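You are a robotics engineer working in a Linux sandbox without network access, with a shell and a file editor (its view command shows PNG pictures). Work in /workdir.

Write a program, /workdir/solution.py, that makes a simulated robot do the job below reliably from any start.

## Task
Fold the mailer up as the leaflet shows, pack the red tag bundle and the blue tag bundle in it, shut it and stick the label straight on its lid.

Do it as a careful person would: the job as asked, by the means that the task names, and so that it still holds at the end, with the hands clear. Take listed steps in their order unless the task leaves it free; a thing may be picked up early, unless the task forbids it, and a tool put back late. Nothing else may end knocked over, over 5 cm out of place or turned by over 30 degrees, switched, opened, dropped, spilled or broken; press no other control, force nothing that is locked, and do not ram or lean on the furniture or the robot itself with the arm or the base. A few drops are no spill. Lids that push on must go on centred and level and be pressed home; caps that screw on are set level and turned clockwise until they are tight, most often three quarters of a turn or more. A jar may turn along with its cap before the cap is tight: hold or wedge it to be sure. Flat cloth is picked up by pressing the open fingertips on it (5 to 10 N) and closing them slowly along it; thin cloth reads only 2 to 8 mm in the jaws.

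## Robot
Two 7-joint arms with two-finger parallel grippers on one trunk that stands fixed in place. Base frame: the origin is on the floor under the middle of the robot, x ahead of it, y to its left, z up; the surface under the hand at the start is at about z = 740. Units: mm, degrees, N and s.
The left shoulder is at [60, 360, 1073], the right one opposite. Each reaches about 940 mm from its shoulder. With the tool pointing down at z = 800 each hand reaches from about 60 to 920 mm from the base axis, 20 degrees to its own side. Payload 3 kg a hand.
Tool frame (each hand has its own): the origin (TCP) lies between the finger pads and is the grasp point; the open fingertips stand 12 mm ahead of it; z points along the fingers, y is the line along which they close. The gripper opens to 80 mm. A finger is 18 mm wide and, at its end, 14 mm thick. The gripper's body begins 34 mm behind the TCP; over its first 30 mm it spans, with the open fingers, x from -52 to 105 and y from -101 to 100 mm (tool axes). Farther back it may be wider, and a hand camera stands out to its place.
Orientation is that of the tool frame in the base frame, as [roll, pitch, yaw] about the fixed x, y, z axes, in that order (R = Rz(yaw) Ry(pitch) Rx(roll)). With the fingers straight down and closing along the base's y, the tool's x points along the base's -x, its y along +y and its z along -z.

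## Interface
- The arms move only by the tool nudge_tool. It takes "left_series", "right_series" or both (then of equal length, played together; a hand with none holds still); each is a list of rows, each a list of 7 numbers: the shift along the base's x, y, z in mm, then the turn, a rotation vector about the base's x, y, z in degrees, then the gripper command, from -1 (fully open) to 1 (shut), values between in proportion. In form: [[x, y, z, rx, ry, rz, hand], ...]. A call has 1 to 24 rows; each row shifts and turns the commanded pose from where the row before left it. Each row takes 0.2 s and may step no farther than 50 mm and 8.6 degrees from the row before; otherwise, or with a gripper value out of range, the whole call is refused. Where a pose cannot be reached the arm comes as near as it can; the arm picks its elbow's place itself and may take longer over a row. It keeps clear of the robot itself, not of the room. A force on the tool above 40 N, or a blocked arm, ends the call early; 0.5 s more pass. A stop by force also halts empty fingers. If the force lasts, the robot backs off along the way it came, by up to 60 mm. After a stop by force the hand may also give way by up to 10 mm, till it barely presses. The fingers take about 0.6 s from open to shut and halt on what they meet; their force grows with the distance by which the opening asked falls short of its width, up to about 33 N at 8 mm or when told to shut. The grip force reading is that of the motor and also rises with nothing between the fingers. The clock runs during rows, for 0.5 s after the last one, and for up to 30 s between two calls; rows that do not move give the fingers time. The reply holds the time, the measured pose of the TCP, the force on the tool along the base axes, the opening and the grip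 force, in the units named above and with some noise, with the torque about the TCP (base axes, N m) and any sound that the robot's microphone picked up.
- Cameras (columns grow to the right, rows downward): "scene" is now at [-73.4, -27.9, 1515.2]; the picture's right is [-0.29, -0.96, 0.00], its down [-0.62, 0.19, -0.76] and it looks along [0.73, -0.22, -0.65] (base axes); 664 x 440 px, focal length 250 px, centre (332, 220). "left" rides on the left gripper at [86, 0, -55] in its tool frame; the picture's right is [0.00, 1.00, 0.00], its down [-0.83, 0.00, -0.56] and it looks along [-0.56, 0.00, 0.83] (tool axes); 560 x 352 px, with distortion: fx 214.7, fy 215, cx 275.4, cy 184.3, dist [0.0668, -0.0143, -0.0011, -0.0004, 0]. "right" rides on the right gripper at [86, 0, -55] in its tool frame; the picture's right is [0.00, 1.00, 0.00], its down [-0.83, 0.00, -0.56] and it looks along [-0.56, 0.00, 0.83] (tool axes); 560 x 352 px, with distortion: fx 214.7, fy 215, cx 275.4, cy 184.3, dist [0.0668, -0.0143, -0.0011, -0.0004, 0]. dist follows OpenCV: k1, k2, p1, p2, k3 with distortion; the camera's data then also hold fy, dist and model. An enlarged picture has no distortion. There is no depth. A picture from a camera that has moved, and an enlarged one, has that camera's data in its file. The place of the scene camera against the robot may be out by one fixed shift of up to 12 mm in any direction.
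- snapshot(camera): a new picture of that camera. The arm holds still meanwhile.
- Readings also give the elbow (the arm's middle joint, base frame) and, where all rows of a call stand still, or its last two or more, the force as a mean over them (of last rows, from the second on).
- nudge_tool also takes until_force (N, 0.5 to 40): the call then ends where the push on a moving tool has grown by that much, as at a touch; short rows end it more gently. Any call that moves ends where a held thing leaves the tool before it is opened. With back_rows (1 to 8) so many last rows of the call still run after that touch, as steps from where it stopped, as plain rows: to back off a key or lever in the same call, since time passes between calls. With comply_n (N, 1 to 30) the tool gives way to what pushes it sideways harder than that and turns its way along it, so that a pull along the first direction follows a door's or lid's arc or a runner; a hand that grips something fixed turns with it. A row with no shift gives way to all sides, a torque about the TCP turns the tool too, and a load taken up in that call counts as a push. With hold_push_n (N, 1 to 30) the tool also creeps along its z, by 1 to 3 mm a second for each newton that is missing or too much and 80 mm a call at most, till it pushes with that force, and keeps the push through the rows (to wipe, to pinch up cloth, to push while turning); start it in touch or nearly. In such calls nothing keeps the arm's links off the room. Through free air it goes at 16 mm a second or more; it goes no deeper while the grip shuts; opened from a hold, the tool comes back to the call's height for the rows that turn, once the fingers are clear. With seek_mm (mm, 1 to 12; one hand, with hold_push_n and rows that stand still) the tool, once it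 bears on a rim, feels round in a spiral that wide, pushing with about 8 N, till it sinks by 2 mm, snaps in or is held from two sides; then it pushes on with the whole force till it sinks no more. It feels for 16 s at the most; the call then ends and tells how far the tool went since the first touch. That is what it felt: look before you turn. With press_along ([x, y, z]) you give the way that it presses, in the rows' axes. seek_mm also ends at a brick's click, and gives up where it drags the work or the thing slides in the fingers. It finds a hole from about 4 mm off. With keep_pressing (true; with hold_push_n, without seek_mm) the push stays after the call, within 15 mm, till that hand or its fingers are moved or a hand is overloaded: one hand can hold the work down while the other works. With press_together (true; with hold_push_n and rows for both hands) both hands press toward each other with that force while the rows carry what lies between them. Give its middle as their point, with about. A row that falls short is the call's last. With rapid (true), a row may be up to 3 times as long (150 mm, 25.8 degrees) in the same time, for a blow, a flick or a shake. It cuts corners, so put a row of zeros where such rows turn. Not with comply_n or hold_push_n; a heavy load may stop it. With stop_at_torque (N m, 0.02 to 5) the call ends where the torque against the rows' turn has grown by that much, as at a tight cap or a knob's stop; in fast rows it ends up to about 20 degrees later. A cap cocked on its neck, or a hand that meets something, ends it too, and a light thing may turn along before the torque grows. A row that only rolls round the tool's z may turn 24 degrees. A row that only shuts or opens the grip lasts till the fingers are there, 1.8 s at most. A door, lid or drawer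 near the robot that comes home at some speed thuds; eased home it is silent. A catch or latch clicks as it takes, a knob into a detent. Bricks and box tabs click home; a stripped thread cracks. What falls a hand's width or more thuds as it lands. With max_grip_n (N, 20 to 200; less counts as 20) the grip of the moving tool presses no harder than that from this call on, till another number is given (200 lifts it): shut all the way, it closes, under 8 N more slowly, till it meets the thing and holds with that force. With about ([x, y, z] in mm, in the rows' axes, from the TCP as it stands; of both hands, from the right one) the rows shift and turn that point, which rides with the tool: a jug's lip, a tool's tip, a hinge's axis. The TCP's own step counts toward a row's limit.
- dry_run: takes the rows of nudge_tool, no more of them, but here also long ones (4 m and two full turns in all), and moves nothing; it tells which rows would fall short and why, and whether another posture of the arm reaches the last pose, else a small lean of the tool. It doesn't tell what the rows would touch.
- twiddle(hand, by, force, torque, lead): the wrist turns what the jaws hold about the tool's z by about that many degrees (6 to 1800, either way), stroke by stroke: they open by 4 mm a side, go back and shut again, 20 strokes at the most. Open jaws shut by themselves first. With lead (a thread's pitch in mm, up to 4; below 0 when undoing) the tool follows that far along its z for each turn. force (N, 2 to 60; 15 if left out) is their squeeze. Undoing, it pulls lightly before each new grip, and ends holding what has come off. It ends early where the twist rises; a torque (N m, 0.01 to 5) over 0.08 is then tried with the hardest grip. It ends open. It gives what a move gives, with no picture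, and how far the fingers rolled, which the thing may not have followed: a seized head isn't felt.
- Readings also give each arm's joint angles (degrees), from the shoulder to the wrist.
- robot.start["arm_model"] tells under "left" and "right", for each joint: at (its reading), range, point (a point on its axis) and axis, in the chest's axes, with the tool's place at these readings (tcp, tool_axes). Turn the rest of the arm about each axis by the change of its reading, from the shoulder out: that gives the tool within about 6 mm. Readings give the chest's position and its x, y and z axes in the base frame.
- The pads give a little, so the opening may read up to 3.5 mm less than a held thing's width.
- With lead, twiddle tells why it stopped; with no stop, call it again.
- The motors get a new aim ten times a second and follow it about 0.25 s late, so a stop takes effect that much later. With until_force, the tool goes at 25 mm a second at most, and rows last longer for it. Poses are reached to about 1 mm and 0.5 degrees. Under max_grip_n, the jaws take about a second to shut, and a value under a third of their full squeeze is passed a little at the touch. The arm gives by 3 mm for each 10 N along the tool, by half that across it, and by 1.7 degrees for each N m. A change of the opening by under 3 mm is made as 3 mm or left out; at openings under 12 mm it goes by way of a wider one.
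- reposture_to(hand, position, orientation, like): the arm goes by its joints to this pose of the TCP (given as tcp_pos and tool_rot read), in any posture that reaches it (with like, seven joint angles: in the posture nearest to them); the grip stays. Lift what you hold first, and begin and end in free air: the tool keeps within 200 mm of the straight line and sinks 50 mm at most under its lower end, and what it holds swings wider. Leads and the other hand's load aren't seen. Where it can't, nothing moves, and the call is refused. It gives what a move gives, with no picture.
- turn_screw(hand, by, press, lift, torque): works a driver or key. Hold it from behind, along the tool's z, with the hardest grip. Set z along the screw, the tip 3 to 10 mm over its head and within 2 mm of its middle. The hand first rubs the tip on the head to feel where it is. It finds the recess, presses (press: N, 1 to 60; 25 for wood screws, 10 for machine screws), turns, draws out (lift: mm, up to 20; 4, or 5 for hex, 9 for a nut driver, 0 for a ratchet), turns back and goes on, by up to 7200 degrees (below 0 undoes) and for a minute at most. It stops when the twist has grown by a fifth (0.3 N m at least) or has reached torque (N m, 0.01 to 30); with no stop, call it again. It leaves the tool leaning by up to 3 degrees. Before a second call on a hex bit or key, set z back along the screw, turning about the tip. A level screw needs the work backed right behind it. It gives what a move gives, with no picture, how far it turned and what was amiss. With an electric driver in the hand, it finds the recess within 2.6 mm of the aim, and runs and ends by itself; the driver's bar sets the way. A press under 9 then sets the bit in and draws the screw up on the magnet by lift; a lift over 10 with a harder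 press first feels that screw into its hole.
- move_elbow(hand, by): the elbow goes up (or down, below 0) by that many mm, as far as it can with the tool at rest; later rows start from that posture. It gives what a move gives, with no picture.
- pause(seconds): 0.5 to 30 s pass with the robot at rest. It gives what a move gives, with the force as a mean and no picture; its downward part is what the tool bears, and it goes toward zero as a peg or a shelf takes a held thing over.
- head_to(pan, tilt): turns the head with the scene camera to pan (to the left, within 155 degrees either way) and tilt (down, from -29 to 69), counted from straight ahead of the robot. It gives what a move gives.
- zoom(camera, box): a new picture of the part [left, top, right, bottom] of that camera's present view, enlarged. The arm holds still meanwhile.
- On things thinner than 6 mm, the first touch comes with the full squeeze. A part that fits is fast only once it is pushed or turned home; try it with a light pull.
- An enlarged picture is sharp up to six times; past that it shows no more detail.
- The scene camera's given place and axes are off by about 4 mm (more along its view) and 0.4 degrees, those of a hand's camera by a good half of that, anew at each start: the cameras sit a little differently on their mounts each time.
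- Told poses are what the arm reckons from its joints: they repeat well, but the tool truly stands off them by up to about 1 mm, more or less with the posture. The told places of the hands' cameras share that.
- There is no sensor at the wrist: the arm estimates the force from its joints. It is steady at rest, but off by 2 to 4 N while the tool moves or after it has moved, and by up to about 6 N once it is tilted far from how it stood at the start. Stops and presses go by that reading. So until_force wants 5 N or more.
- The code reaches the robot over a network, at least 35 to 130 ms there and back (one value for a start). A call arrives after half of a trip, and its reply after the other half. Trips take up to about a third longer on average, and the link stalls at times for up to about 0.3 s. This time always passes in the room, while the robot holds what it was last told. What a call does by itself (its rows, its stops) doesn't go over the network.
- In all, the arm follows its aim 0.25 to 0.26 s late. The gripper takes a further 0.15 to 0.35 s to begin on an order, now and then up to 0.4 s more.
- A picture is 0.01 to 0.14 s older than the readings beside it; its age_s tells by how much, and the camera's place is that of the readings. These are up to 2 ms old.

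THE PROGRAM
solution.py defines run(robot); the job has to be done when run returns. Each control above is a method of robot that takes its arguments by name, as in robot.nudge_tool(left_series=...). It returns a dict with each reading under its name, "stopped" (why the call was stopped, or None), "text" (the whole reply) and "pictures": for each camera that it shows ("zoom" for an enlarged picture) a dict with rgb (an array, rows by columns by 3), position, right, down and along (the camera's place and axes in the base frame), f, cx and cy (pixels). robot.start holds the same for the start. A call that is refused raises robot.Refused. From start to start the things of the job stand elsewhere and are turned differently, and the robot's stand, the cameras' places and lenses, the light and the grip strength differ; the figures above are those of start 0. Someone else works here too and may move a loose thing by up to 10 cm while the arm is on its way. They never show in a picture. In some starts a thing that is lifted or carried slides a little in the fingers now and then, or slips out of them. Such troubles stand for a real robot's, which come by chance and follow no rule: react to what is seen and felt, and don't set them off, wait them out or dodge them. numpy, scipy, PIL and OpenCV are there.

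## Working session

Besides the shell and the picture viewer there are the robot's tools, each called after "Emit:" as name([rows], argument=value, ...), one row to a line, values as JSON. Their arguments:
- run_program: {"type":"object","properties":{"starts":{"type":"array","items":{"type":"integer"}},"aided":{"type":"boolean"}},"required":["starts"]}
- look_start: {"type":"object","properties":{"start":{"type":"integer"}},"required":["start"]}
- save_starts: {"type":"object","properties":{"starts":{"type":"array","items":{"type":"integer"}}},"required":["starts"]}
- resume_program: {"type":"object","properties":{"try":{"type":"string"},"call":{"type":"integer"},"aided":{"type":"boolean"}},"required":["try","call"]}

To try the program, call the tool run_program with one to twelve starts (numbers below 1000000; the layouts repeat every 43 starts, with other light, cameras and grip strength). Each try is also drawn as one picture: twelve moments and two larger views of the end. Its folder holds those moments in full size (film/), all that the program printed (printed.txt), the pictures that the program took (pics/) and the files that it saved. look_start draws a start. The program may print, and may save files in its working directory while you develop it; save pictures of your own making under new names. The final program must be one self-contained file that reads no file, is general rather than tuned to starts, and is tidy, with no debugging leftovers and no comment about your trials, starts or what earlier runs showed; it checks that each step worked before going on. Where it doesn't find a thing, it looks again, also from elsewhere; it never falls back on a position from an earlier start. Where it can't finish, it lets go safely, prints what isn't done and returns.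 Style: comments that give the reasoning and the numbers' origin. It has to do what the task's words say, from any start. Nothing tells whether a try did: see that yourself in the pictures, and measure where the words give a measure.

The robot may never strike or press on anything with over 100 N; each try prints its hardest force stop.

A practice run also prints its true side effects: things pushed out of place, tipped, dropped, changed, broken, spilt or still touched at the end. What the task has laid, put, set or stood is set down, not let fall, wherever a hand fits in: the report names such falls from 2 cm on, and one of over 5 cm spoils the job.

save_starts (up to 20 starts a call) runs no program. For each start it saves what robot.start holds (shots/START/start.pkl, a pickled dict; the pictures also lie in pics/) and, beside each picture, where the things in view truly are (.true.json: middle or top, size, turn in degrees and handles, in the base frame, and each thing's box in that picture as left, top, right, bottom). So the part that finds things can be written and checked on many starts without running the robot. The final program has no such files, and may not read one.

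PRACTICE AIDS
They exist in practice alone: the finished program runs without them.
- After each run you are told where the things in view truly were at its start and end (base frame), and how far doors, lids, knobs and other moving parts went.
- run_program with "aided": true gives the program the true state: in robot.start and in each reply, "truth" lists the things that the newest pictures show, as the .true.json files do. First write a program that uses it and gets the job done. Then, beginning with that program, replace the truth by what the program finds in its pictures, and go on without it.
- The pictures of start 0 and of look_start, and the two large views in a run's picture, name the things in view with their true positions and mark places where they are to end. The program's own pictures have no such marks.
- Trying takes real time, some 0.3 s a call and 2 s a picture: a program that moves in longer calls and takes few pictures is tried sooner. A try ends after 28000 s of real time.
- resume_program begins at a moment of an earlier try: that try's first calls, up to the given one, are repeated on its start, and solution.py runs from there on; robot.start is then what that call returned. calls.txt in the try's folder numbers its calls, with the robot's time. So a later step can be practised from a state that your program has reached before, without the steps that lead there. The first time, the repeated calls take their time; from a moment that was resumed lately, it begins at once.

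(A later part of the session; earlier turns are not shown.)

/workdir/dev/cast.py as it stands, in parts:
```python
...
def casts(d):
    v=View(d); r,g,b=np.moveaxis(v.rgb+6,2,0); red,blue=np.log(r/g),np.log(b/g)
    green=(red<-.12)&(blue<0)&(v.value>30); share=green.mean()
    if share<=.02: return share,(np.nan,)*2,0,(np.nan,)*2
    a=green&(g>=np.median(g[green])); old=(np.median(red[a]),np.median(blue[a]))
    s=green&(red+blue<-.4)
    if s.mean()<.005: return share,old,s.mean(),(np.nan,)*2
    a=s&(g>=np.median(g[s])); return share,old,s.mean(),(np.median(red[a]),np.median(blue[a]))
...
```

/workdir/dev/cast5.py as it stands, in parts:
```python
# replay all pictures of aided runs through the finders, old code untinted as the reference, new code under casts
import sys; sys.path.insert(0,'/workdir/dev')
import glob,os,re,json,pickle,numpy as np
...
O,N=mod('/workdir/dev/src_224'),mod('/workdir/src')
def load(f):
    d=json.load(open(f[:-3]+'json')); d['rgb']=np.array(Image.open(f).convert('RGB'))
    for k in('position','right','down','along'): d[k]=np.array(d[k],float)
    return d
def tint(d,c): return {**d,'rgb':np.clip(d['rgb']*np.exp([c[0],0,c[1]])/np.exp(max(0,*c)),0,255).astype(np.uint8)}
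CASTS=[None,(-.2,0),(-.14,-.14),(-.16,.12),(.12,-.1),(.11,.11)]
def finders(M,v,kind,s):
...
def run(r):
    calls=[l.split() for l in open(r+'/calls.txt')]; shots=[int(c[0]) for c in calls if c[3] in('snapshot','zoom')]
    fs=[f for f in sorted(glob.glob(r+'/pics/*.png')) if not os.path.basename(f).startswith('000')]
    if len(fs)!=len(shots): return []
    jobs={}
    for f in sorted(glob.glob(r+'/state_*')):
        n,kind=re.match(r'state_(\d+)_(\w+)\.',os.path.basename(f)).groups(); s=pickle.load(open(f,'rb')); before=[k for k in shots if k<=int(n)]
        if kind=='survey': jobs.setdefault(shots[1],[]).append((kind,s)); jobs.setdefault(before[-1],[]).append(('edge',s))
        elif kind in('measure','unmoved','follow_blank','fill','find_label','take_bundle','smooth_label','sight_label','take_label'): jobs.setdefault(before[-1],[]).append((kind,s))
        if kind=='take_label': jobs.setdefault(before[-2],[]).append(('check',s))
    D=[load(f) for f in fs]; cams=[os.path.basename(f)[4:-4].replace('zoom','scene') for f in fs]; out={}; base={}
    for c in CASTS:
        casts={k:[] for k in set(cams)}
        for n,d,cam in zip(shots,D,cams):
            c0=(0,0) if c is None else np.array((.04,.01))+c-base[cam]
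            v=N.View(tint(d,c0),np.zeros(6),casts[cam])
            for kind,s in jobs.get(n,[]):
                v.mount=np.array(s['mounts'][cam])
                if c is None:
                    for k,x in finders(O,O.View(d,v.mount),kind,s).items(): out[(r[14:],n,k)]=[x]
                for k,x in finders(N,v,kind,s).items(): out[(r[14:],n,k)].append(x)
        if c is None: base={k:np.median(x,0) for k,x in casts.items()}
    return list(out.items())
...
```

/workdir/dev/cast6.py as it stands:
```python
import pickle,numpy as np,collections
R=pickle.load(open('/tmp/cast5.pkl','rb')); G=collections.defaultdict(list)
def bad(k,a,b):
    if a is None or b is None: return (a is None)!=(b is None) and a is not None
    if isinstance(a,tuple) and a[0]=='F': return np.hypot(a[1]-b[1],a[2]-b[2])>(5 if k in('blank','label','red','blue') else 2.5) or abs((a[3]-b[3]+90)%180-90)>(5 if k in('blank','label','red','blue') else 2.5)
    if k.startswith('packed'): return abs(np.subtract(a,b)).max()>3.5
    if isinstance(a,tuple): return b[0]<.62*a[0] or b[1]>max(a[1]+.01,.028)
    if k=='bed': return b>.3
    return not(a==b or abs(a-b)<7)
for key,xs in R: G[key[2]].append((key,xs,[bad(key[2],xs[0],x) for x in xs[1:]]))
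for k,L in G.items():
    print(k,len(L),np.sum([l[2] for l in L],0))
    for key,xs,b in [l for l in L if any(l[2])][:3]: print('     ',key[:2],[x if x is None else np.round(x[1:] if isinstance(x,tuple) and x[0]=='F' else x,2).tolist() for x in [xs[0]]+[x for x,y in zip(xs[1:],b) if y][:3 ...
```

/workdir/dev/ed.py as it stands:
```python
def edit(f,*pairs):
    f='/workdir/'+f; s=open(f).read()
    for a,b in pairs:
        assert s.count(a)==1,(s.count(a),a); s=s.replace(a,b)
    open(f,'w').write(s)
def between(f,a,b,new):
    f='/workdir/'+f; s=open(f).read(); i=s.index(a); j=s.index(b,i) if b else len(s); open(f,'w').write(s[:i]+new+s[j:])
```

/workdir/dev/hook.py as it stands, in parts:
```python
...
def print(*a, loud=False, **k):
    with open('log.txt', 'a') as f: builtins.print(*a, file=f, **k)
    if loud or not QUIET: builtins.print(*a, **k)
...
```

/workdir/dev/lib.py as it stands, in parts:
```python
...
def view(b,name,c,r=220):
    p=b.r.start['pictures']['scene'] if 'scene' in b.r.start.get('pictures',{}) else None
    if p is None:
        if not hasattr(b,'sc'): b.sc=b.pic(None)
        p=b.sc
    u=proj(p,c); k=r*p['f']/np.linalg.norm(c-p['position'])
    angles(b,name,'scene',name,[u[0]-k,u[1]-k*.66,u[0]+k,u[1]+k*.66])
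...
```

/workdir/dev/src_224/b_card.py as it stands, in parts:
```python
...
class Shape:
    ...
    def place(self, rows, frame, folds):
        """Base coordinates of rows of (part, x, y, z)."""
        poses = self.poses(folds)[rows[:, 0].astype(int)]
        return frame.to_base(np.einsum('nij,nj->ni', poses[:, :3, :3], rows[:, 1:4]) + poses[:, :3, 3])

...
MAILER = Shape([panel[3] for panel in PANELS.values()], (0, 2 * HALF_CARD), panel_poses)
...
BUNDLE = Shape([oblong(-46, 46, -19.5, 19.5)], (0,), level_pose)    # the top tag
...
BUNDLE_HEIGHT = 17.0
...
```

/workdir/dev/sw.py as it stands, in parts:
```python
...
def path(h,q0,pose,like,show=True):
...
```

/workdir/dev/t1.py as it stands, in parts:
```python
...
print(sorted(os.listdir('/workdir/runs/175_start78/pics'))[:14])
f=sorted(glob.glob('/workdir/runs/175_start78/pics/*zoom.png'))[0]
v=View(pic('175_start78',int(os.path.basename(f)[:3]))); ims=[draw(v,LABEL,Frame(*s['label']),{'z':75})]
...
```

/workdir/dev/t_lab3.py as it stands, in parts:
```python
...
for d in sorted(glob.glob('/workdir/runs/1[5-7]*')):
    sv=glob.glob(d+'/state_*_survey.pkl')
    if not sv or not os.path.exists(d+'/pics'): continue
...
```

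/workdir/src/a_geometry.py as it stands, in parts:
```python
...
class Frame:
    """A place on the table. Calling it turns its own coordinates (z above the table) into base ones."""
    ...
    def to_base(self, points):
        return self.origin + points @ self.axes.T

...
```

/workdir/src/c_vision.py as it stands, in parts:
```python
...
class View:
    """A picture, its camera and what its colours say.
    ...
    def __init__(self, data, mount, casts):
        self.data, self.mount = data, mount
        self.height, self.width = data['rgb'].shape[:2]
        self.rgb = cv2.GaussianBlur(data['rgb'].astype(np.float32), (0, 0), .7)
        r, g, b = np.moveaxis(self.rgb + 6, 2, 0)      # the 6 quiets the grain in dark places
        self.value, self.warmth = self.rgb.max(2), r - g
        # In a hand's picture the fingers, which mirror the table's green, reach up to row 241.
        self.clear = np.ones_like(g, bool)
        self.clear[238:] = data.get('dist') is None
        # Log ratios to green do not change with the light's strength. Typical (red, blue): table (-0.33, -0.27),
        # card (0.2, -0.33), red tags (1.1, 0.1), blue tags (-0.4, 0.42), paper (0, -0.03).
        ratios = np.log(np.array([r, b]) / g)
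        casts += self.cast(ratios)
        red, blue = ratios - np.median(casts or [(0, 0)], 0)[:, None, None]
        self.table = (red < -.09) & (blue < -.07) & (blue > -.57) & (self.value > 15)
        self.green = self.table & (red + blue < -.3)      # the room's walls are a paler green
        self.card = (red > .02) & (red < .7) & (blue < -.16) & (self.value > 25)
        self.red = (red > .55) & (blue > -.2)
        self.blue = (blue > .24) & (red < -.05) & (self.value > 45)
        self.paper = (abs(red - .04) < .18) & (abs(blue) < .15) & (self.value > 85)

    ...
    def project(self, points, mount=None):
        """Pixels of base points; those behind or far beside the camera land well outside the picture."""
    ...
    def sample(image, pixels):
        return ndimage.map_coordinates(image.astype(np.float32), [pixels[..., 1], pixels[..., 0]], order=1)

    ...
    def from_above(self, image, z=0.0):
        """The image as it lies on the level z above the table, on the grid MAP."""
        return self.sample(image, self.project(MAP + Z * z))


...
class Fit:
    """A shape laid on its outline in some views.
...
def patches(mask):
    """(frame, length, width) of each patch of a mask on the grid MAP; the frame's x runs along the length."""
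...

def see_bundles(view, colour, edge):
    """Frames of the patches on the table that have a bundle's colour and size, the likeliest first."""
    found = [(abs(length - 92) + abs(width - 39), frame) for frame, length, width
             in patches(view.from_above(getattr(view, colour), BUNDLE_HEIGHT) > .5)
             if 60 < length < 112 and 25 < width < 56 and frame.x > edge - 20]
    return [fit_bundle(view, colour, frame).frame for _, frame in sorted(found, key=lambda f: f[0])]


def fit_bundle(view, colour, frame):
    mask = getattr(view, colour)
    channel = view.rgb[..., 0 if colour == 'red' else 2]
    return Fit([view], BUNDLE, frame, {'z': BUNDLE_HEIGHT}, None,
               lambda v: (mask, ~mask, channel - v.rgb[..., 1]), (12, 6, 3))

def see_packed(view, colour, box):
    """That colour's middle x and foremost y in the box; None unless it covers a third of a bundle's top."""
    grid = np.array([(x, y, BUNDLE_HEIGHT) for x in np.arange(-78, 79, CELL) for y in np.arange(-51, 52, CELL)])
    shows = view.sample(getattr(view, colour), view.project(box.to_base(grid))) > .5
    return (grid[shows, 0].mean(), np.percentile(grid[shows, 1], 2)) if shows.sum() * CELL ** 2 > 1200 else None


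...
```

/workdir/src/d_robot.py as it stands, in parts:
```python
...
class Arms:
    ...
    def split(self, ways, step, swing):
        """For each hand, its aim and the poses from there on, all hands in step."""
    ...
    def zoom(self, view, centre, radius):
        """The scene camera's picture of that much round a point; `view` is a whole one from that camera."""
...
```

View /workdir/t.png

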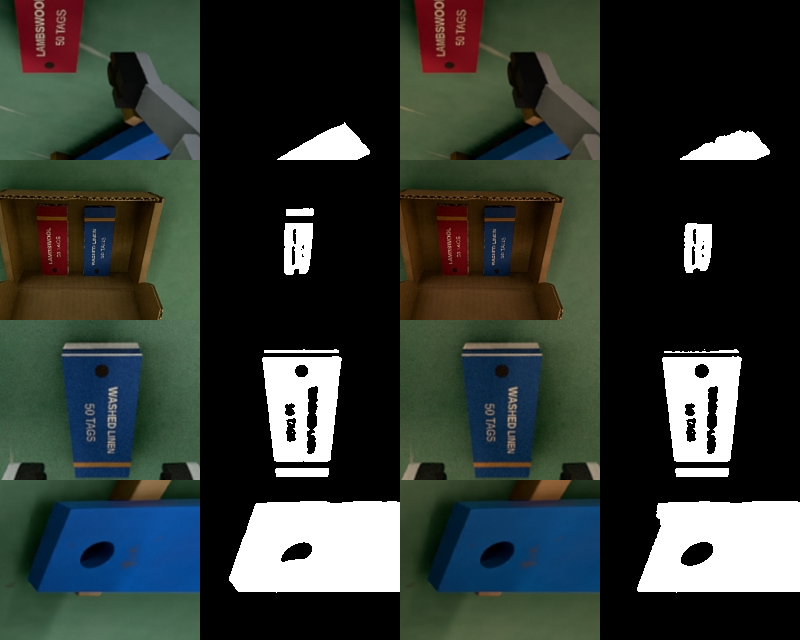

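```bash
cd /workdir; cat > /tmp/u.py <<'P'
import sys; sys.path.insert(0,'/workdir/dev')
from cast5 import *
out=[]
for f in sorted(glob.glob('/workdir/runs/*/state_*_fill.pkl')):
    r=os.path.dirname(f); n=int(os.path.basename(f)[6:9])
    try: calls=[l.split() for l in open(r+'/calls.txt')]
    except: continue
    shots=[int(x[0]) for x in calls if x[3] in('snapshot','zoom')]
    fs=[p for p in sorted(glob.glob(r+'/pics/*.png')) if not os.path.basename(p).startswith('000')]
    if len(fs)!=len(shots) or n not in shots: continue
    s=pickle.load(open(f,'rb')); L=[]; v=N.View(load(fs[shots.index(n)]),np.array(s['mounts']['left']),L); box=N.Frame(*s['box'])
    grid=np.array([(x,y,17) for x in np.arange(-78,79,3) for y in np.arange(-51,52,3)]); u=v.project(box.to_base(grid))
    R,G,B=np.moveaxis(v.rgb+6,2,0); m=(np.log(B/G)-L[0][1]>.24)&(np.log(R/G)-L[0][0]<-.05)
    on=v.sample(m,u)>.5; val=v.sample(v.value,u)[on]
    if on.sum(): out.append((np.percentile(val,[3,50]).round().tolist(),r[14:],int(on.sum()*9),int((val>45).sum()*9),int((val>28).sum()*9)))
print(len(out)); [print(o) for o in sorted(out,key=lambda o:o[0][1])[:10]]; print(sorted(out,key=lambda o:o[0][1])[-1])
# the feeder's blueness
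for r in sorted(glob.glob('/workdir/runs/21[689]_*'))[::2]:
    f=glob.glob(r+'/state_*_survey.pkl')
    if not f: continue
    s=pickle.load(open(f[0],'rb')); L=[]; v=N.View(load(sorted(glob.glob(r+'/pics/*zoom.png'))[0]),np.zeros(6),L); F=N.Frame(*s['label'])
    u=v.project(np.array([F(x,y,75) for x in(-45,-40,40,45) for y in range(10,80,5)])); R,G,B=np.moveaxis(v.rgb+6,2,0)
    print(r[14:],np.percentile(v.sample(np.log(B/G)-L[0][1],u),[50,90]).round(2),np.percentile(v.sample(v.value,u),[50,90]).round())
P
python3 /tmp/u.py
```

```text
52
([31.0, 59.0], '175_start56', 3087, 2241, 3024)
([37.0, 62.0], '151_start18', 2934, 2583, 2916)
([37.0, 62.0], '175_start72', 3069, 2727, 3051)
([36.0, 63.0], '218_start286', 3105, 2709, 3078)
([39.0, 66.0], '216_start217', 2961, 2808, 2961)
([33.0, 66.0], '218_start273', 3006, 2826, 2970)
([38.0, 66.0], '218_start277', 3060, 2826, 3051)
([43.0, 68.0], '208_start169', 3132, 2988, 3123)
([42.0, 68.0], '214_start173', 2844, 2682, 2835)
([33.0, 68.0], '219_start318', 3078, 2574, 3051)
([62.0, 115.0], '153_start14', 2952, 2952, 2952)
216_start215 [0.03 0.05] [82. 92.]
216_start262 [0.1  0.13] [40. 43.]
216_start265 [0.1  0.13] [54. 60.]
218_start269 [0.08 0.12] [42. 47.]
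218_start277 [0.08 0.12] [41. 49.]
218_start286 [0.11 0.15] [42. 45.]
219_start289 [0.03 0.06] [34. 41.]
219_start296 [0.13 0.16] [43. 47.]
219_start304 [0.09 0.11] [47. 51.]
219_start318 [0.06 0.1 ] [37. 41.]
```

```bash
cd /workdir; python3 - <<'P'
exec(open('/workdir/dev/ed.py').read())
edit('src/c_vision.py',("(blue > .24) & (red < -.05) & (self.value > 45)","(blue > .24) & (red < -.05) & (self.value > 25)"))
between('src/c_vision.py','def see_bundles(','def see_packed(','''def see_bundles(view, colour, edge):
    """Frames of the patches on the table that have a bundle's colour and size, the likeliest first."""
    mask = getattr(view, colour) & (view.value > 45)      # the feeder's dark sides are bluish
    colours = lambda v: (mask, ~mask, v.rgb[..., 0 if colour == 'red' else 2] - v.rgb[..., 1])
    found = [(abs(length - 92) + abs(width - 39), frame)
             for frame, length, width in patches(view.from_above(mask, BUNDLE_HEIGHT) > .5)
             if 60 < length < 112 and 25 < width < 56 and frame.x > edge - 20]
    return [Fit([view], BUNDLE, frame, {'z': BUNDLE_HEIGHT}, None, colours, (12, 6, 3)).frame
            for _, frame in sorted(found, key=lambda f: f[0])]


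''')
edit('dev/cast5.py',("CASTS=[None,(-.2,0),(-.14,-.14),(-.16,.12),(.12,-.1),(.11,.11)]","CASTS=[None,.72,1.3]"),
("""            c0=(0,0) if c is None else np.array((.04,.01))+c-base[cam]
            v=N.View(tint(d,c0),np.zeros(6),casts[cam])""","""            if isinstance(c,float): t={**d,'rgb':np.clip(d['rgb']*c,0,255).astype(np.uint8)}
            else: t=tint(d,(0,0) if c is None else np.array((.04,.01))+c-base[cam])
            v=N.View(t,np.zeros(6),casts[cam])"""),
("""            for kind,s in jobs.get(n,[]):
""","""            for kind,s in jobs.get(n,[]):
                if kind=='take_bundle' and n<100 and c is not None and 0: continue
"""))
P
grep -n fit_bundle src/* dev/hook.py; time OMP_NUM_THREADS=1 python3 dev/cast5.py 216 218 219; python3 dev/cast6.py
```

```text
1136
edge 19 [0 0 0]
leaf 19 [0 0 0]
blank 19 [0 0 1]
      ('216_start215', 5) [[632.56, -1.06, -128.63], None] [2]
label 19 [0 0 1]
      ('216_start215', 5) [[599.96, -351.12, -72.52], None] [2]
red 19 [0 0 0]
blue 19 [0 0 0]
hedge 19 [0 0 0]
hred 79 [0 1 1]
      ('219_start296', 23) [[378.78, 174.45, 42.14], [379.77, 173.15, 45.12], [379.52, 173.67, 45.21]] [1 2]
hblue 79 [ 0 17 11]
      ('216_start217', 13) [[605.96, 187.8, 115.65], [611.17, 194.46, 105.68], [603.61, 195.55, 117.98]] [1 2]
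      ('216_start217', 258) [[432.34, 380.68, 90.08], [432.35, 374.87, 90.07]] [1]
      ('216_start262', 284) [[530.32, 378.4, 90.19], [530.3, 384.28, 90.15]] [2]
follow_blank 100 [0 0 6]
      ('216_start215', 35) [[369.0, 0.0], [0.0, 0.67]] [2]
      ('216_start215', 45) [[282.0, 0.0], [0.0, 0.84]] [2]
      ('216_start268', 60) [[299.0, 0.0], [62.0, 0.0]] [2]
unmoved 109 [0 1 0]
      ('216_start262', 248) [[288.0, 0.0], [174.0, 0.0]] [1]
measure 456 [0 1 0]
      ('216_start262', 270) [[240.0, 0.0], [143.0, 0.0]] [1]
packedred 18 [0 0 0]
packedblue 18 [0 0 0]
hlabel 18 [0 0 0]
check 18 [0 2 0]
      ('216_start262', 357) [[52, 0], [31, 0]] [1]
      ('219_start289', 342) [[56, 0], [33, 0]] [1]
checkat 18 [0 0 0]
bed 18 [0 0 0]
held 18 [0 0 0]
heldat 18 [0 0 0]
stuck 18 [0 0 0]
stuckat 18 [0 0 0]
real	5m17.431s
user	8m41.945s
sys	0m17.308s
```

```bash
cd /workdir; cat > /tmp/u.py <<'P'
import sys; sys.path.insert(0,'/workdir/dev')
from cast5 import *
out=[]
for f in sorted(glob.glob('/workdir/runs/*/state_*_survey.pkl')):
    r=os.path.dirname(f); z=sorted(glob.glob(r+'/pics/*zoom.png'))
    if not z: continue
    s=pickle.load(open(f,'rb')); L=[]; v=N.View(load(z[0]),np.zeros(6),L); F=N.Frame(*s['box'])
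    u=v.project(N.MAILER.place(N.MAILER.inside,F,{})); c=[np.median(v.sample(v.rgb[...,k],u)) for k in range(3)]
    out.append((round(float(c[0])),np.round(c).tolist(),r[14:],round(float(np.log((c[0]+6)/(c[1]+6))-L[0][0]),2),round(float(np.log((c[2]+6)/(c[1]+6))-L[0][1]),2),round(float(v.sample(v.card,u).mean()),2),z[0]))
d={o[2].split('start')[1]:o for o in out}; out=sorted(d.values()); print(len(out)); [print(o[1:6]) for o in out[:3]+out[-7:]]
print('least blue margin'); [print(o[1:6]) for o in sorted(out,key=lambda o:-o[4])[:6]]
print('least red margin'); [print(o[1:6]) for o in sorted(out,key=lambda o:o[3])[:4]]
ims=[]
for k in (1,1.3):
    dd=load(sorted(glob.glob('/workdir/runs/216_start215/pics/*zoom.png'))[0]); dd['rgb']=np.clip(dd['rgb']*float(k),0,255).astype(np.uint8); v=N.View(dd,np.zeros(6),[])
    m=np.zeros_like(dd['rgb']); m[v.card]=(200,120,40); m[v.table]=(0,160,0); m[v.paper]=255; ims.append(np.hstack([dd['rgb'],m]))
Image.fromarray(np.vstack(ims)).save('/workdir/t.png')
P
python3 /tmp/u.py
```

```text
56
([130.0, 100.0, 65.0], '218_start308', 0.19, -0.35, 0.99)
([134.0, 114.0, 80.0], '196_start30', 0.21, -0.34, 0.99)
([140.0, 116.0, 80.0], '196_start73', 0.2, -0.34, 0.99)
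([197.0, 166.0, 116.0], '208_start153', 0.1, -0.33, 0.99)
([198.0, 161.0, 116.0], '219_start313', 0.11, -0.34, 0.99)
([200.0, 165.0, 115.0], '175_start63', 0.12, -0.33, 0.98)
([200.0, 168.0, 120.0], '208_start165', 0.11, -0.34, 0.97)
([203.0, 169.0, 128.0], '214_start196', 0.11, -0.34, 0.98)
([207.0, 169.0, 122.0], '216_start268', 0.12, -0.35, 0.99)
([249.0, 198.0, 142.0], '216_start215', 0.11, -0.33, 0.99)
least blue margin
([153.0, 121.0, 84.0], '208_start169', 0.19, -0.33, 0.99)
([155.0, 125.0, 84.0], '151_start8', 0.17, -0.33, 0.99)
([155.0, 130.0, 100.0], '175_start72', 0.17, -0.33, 0.99)
([161.0, 127.0, 87.0], '162_start49', 0.18, -0.33, 0.99)
([161.0, 137.0, 101.0], '175_start80', 0.15, -0.33, 0.98)
([162.0, 136.0, 99.0], '214_start178', 0.18, -0.33, 0.99)
least red margin
([197.0, 166.0, 116.0], '208_start153', 0.1, -0.33, 0.99)
([198.0, 161.0, 116.0], '219_start313', 0.11, -0.34, 0.99)
([200.0, 168.0, 120.0], '208_start165', 0.11, -0.34, 0.97)
([203.0, 169.0, 128.0], '214_start196', 0.11, -0.34, 0.98)
```

View /workdir/t.png

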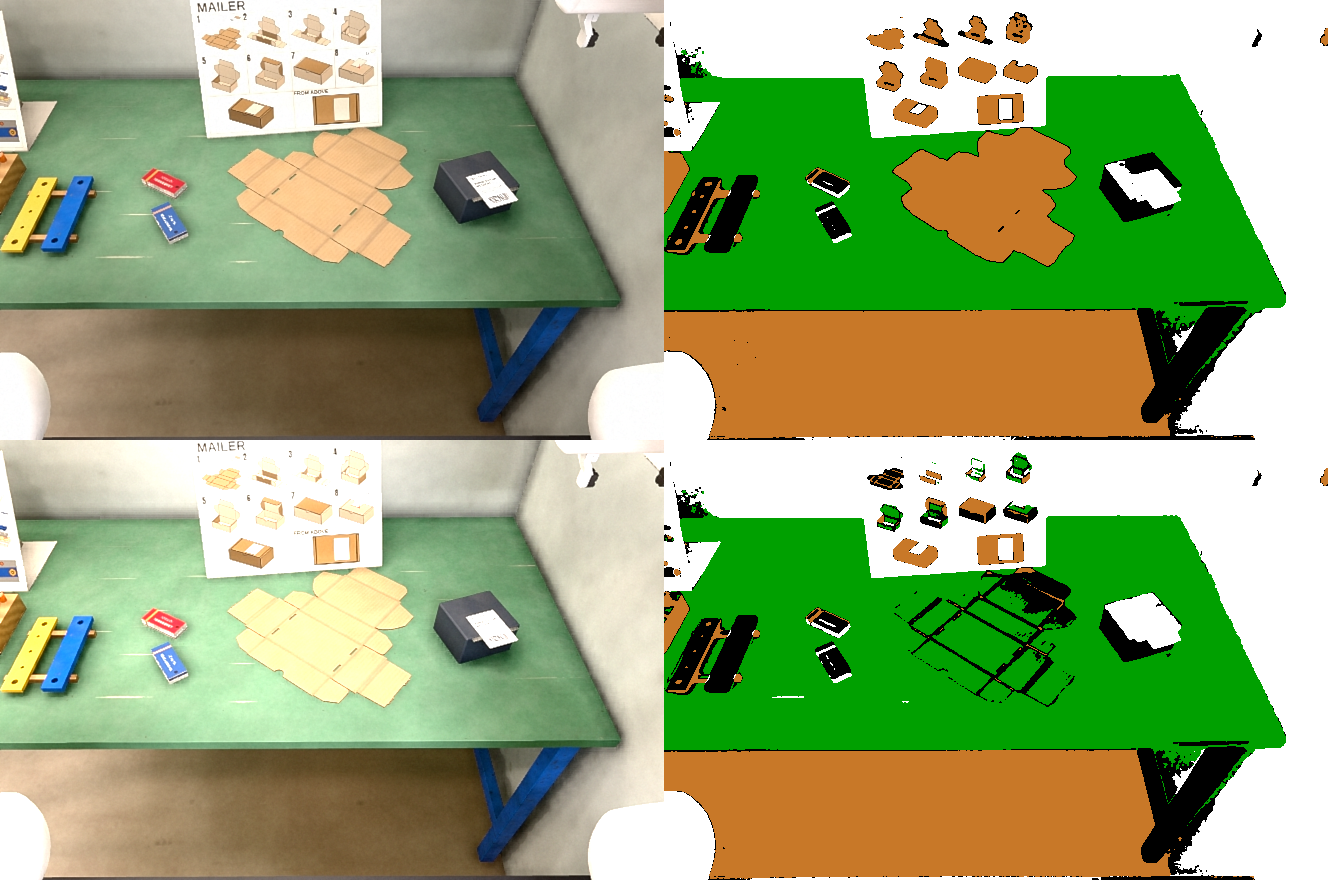

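```bash
cd /workdir; python3 - <<'P'
exec(open('/workdir/dev/ed.py').read())
edit('src/c_vision.py',("""        red, blue = ratios - np.median(casts or [(0, 0)], 0)[:, None, None]
""","""        red, blue = ratios - np.median(casts or [(0, 0)], 0)[:, None, None]
        red = np.where(self.rgb[..., 0] > 248, np.maximum(red, .05), red)      # overexposed card or paper
"""))
edit('dev/cast5.py',("CASTS=[None,.72,1.3]","CASTS=[None,1.15,1.3]"))
P
time OMP_NUM_THREADS=1 python3 dev/cast5.py 214 216 219; python3 dev/cast6.py
```

```text
1030
edge 17 [0 0 0]
leaf 17 [0 0 0]
blank 17 [0 0 0]
label 17 [0 0 1]
      ('216_start215', 5) [[599.96, -351.12, -72.52], None] [2]
red 17 [0 0 0]
blue 17 [0 0 0]
hedge 17 [0 0 0]
hred 71 [0 1 1]
      ('219_start296', 23) [[378.78, 174.45, 42.14], [379.52, 173.67, 45.2], [379.52, 173.67, 45.21]] [1 2]
hblue 71 [ 2  8 10]
      ('214_start173', 13) [[704.69, 179.41, 135.49], [702.03, 176.59, 135.54]] [0]
      ('214_start178', 13) [[581.08, 114.62, 125.17], [581.9, 116.14, 131.34], None, None] [0 1 2]
      ('214_start208', 280) [[483.66, 376.64, 90.2], [483.68, 372.38, 90.23], [483.68, 372.38, 90.24]] [1 2]
follow_blank 109 [0 0 2]
      ('216_start215', 45) [[282.0, 0.0], [187.0, 0.03]] [2]
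      ('216_start268', 60) [[299.0, 0.0], [160.0, 0.0]] [2]
unmoved 97 [0 0 0]
measure 403 [0 0 0]
packedred 16 [0 0 0]
packedblue 16 [0 0 0]
hlabel 16 [0 0 0]
check 16 [0 0 0]
checkat 16 [0 0 0]
bed 16 [0 0 0]
held 16 [0 0 0]
heldat 16 [0 0 0]
stuck 16 [0 0 0]
stuckat 16 [0 0 0]
real	4m24.546s
user	7m39.838s
sys	0m13.579s
```

```bash
cd /workdir; cat src/[a-y]_*.py > solution.py; python3 -m py_compile solution.py; awk 'length>120' solution.py | wc -l; cp solution.py dev/plain_225.py
```

```text
0
```

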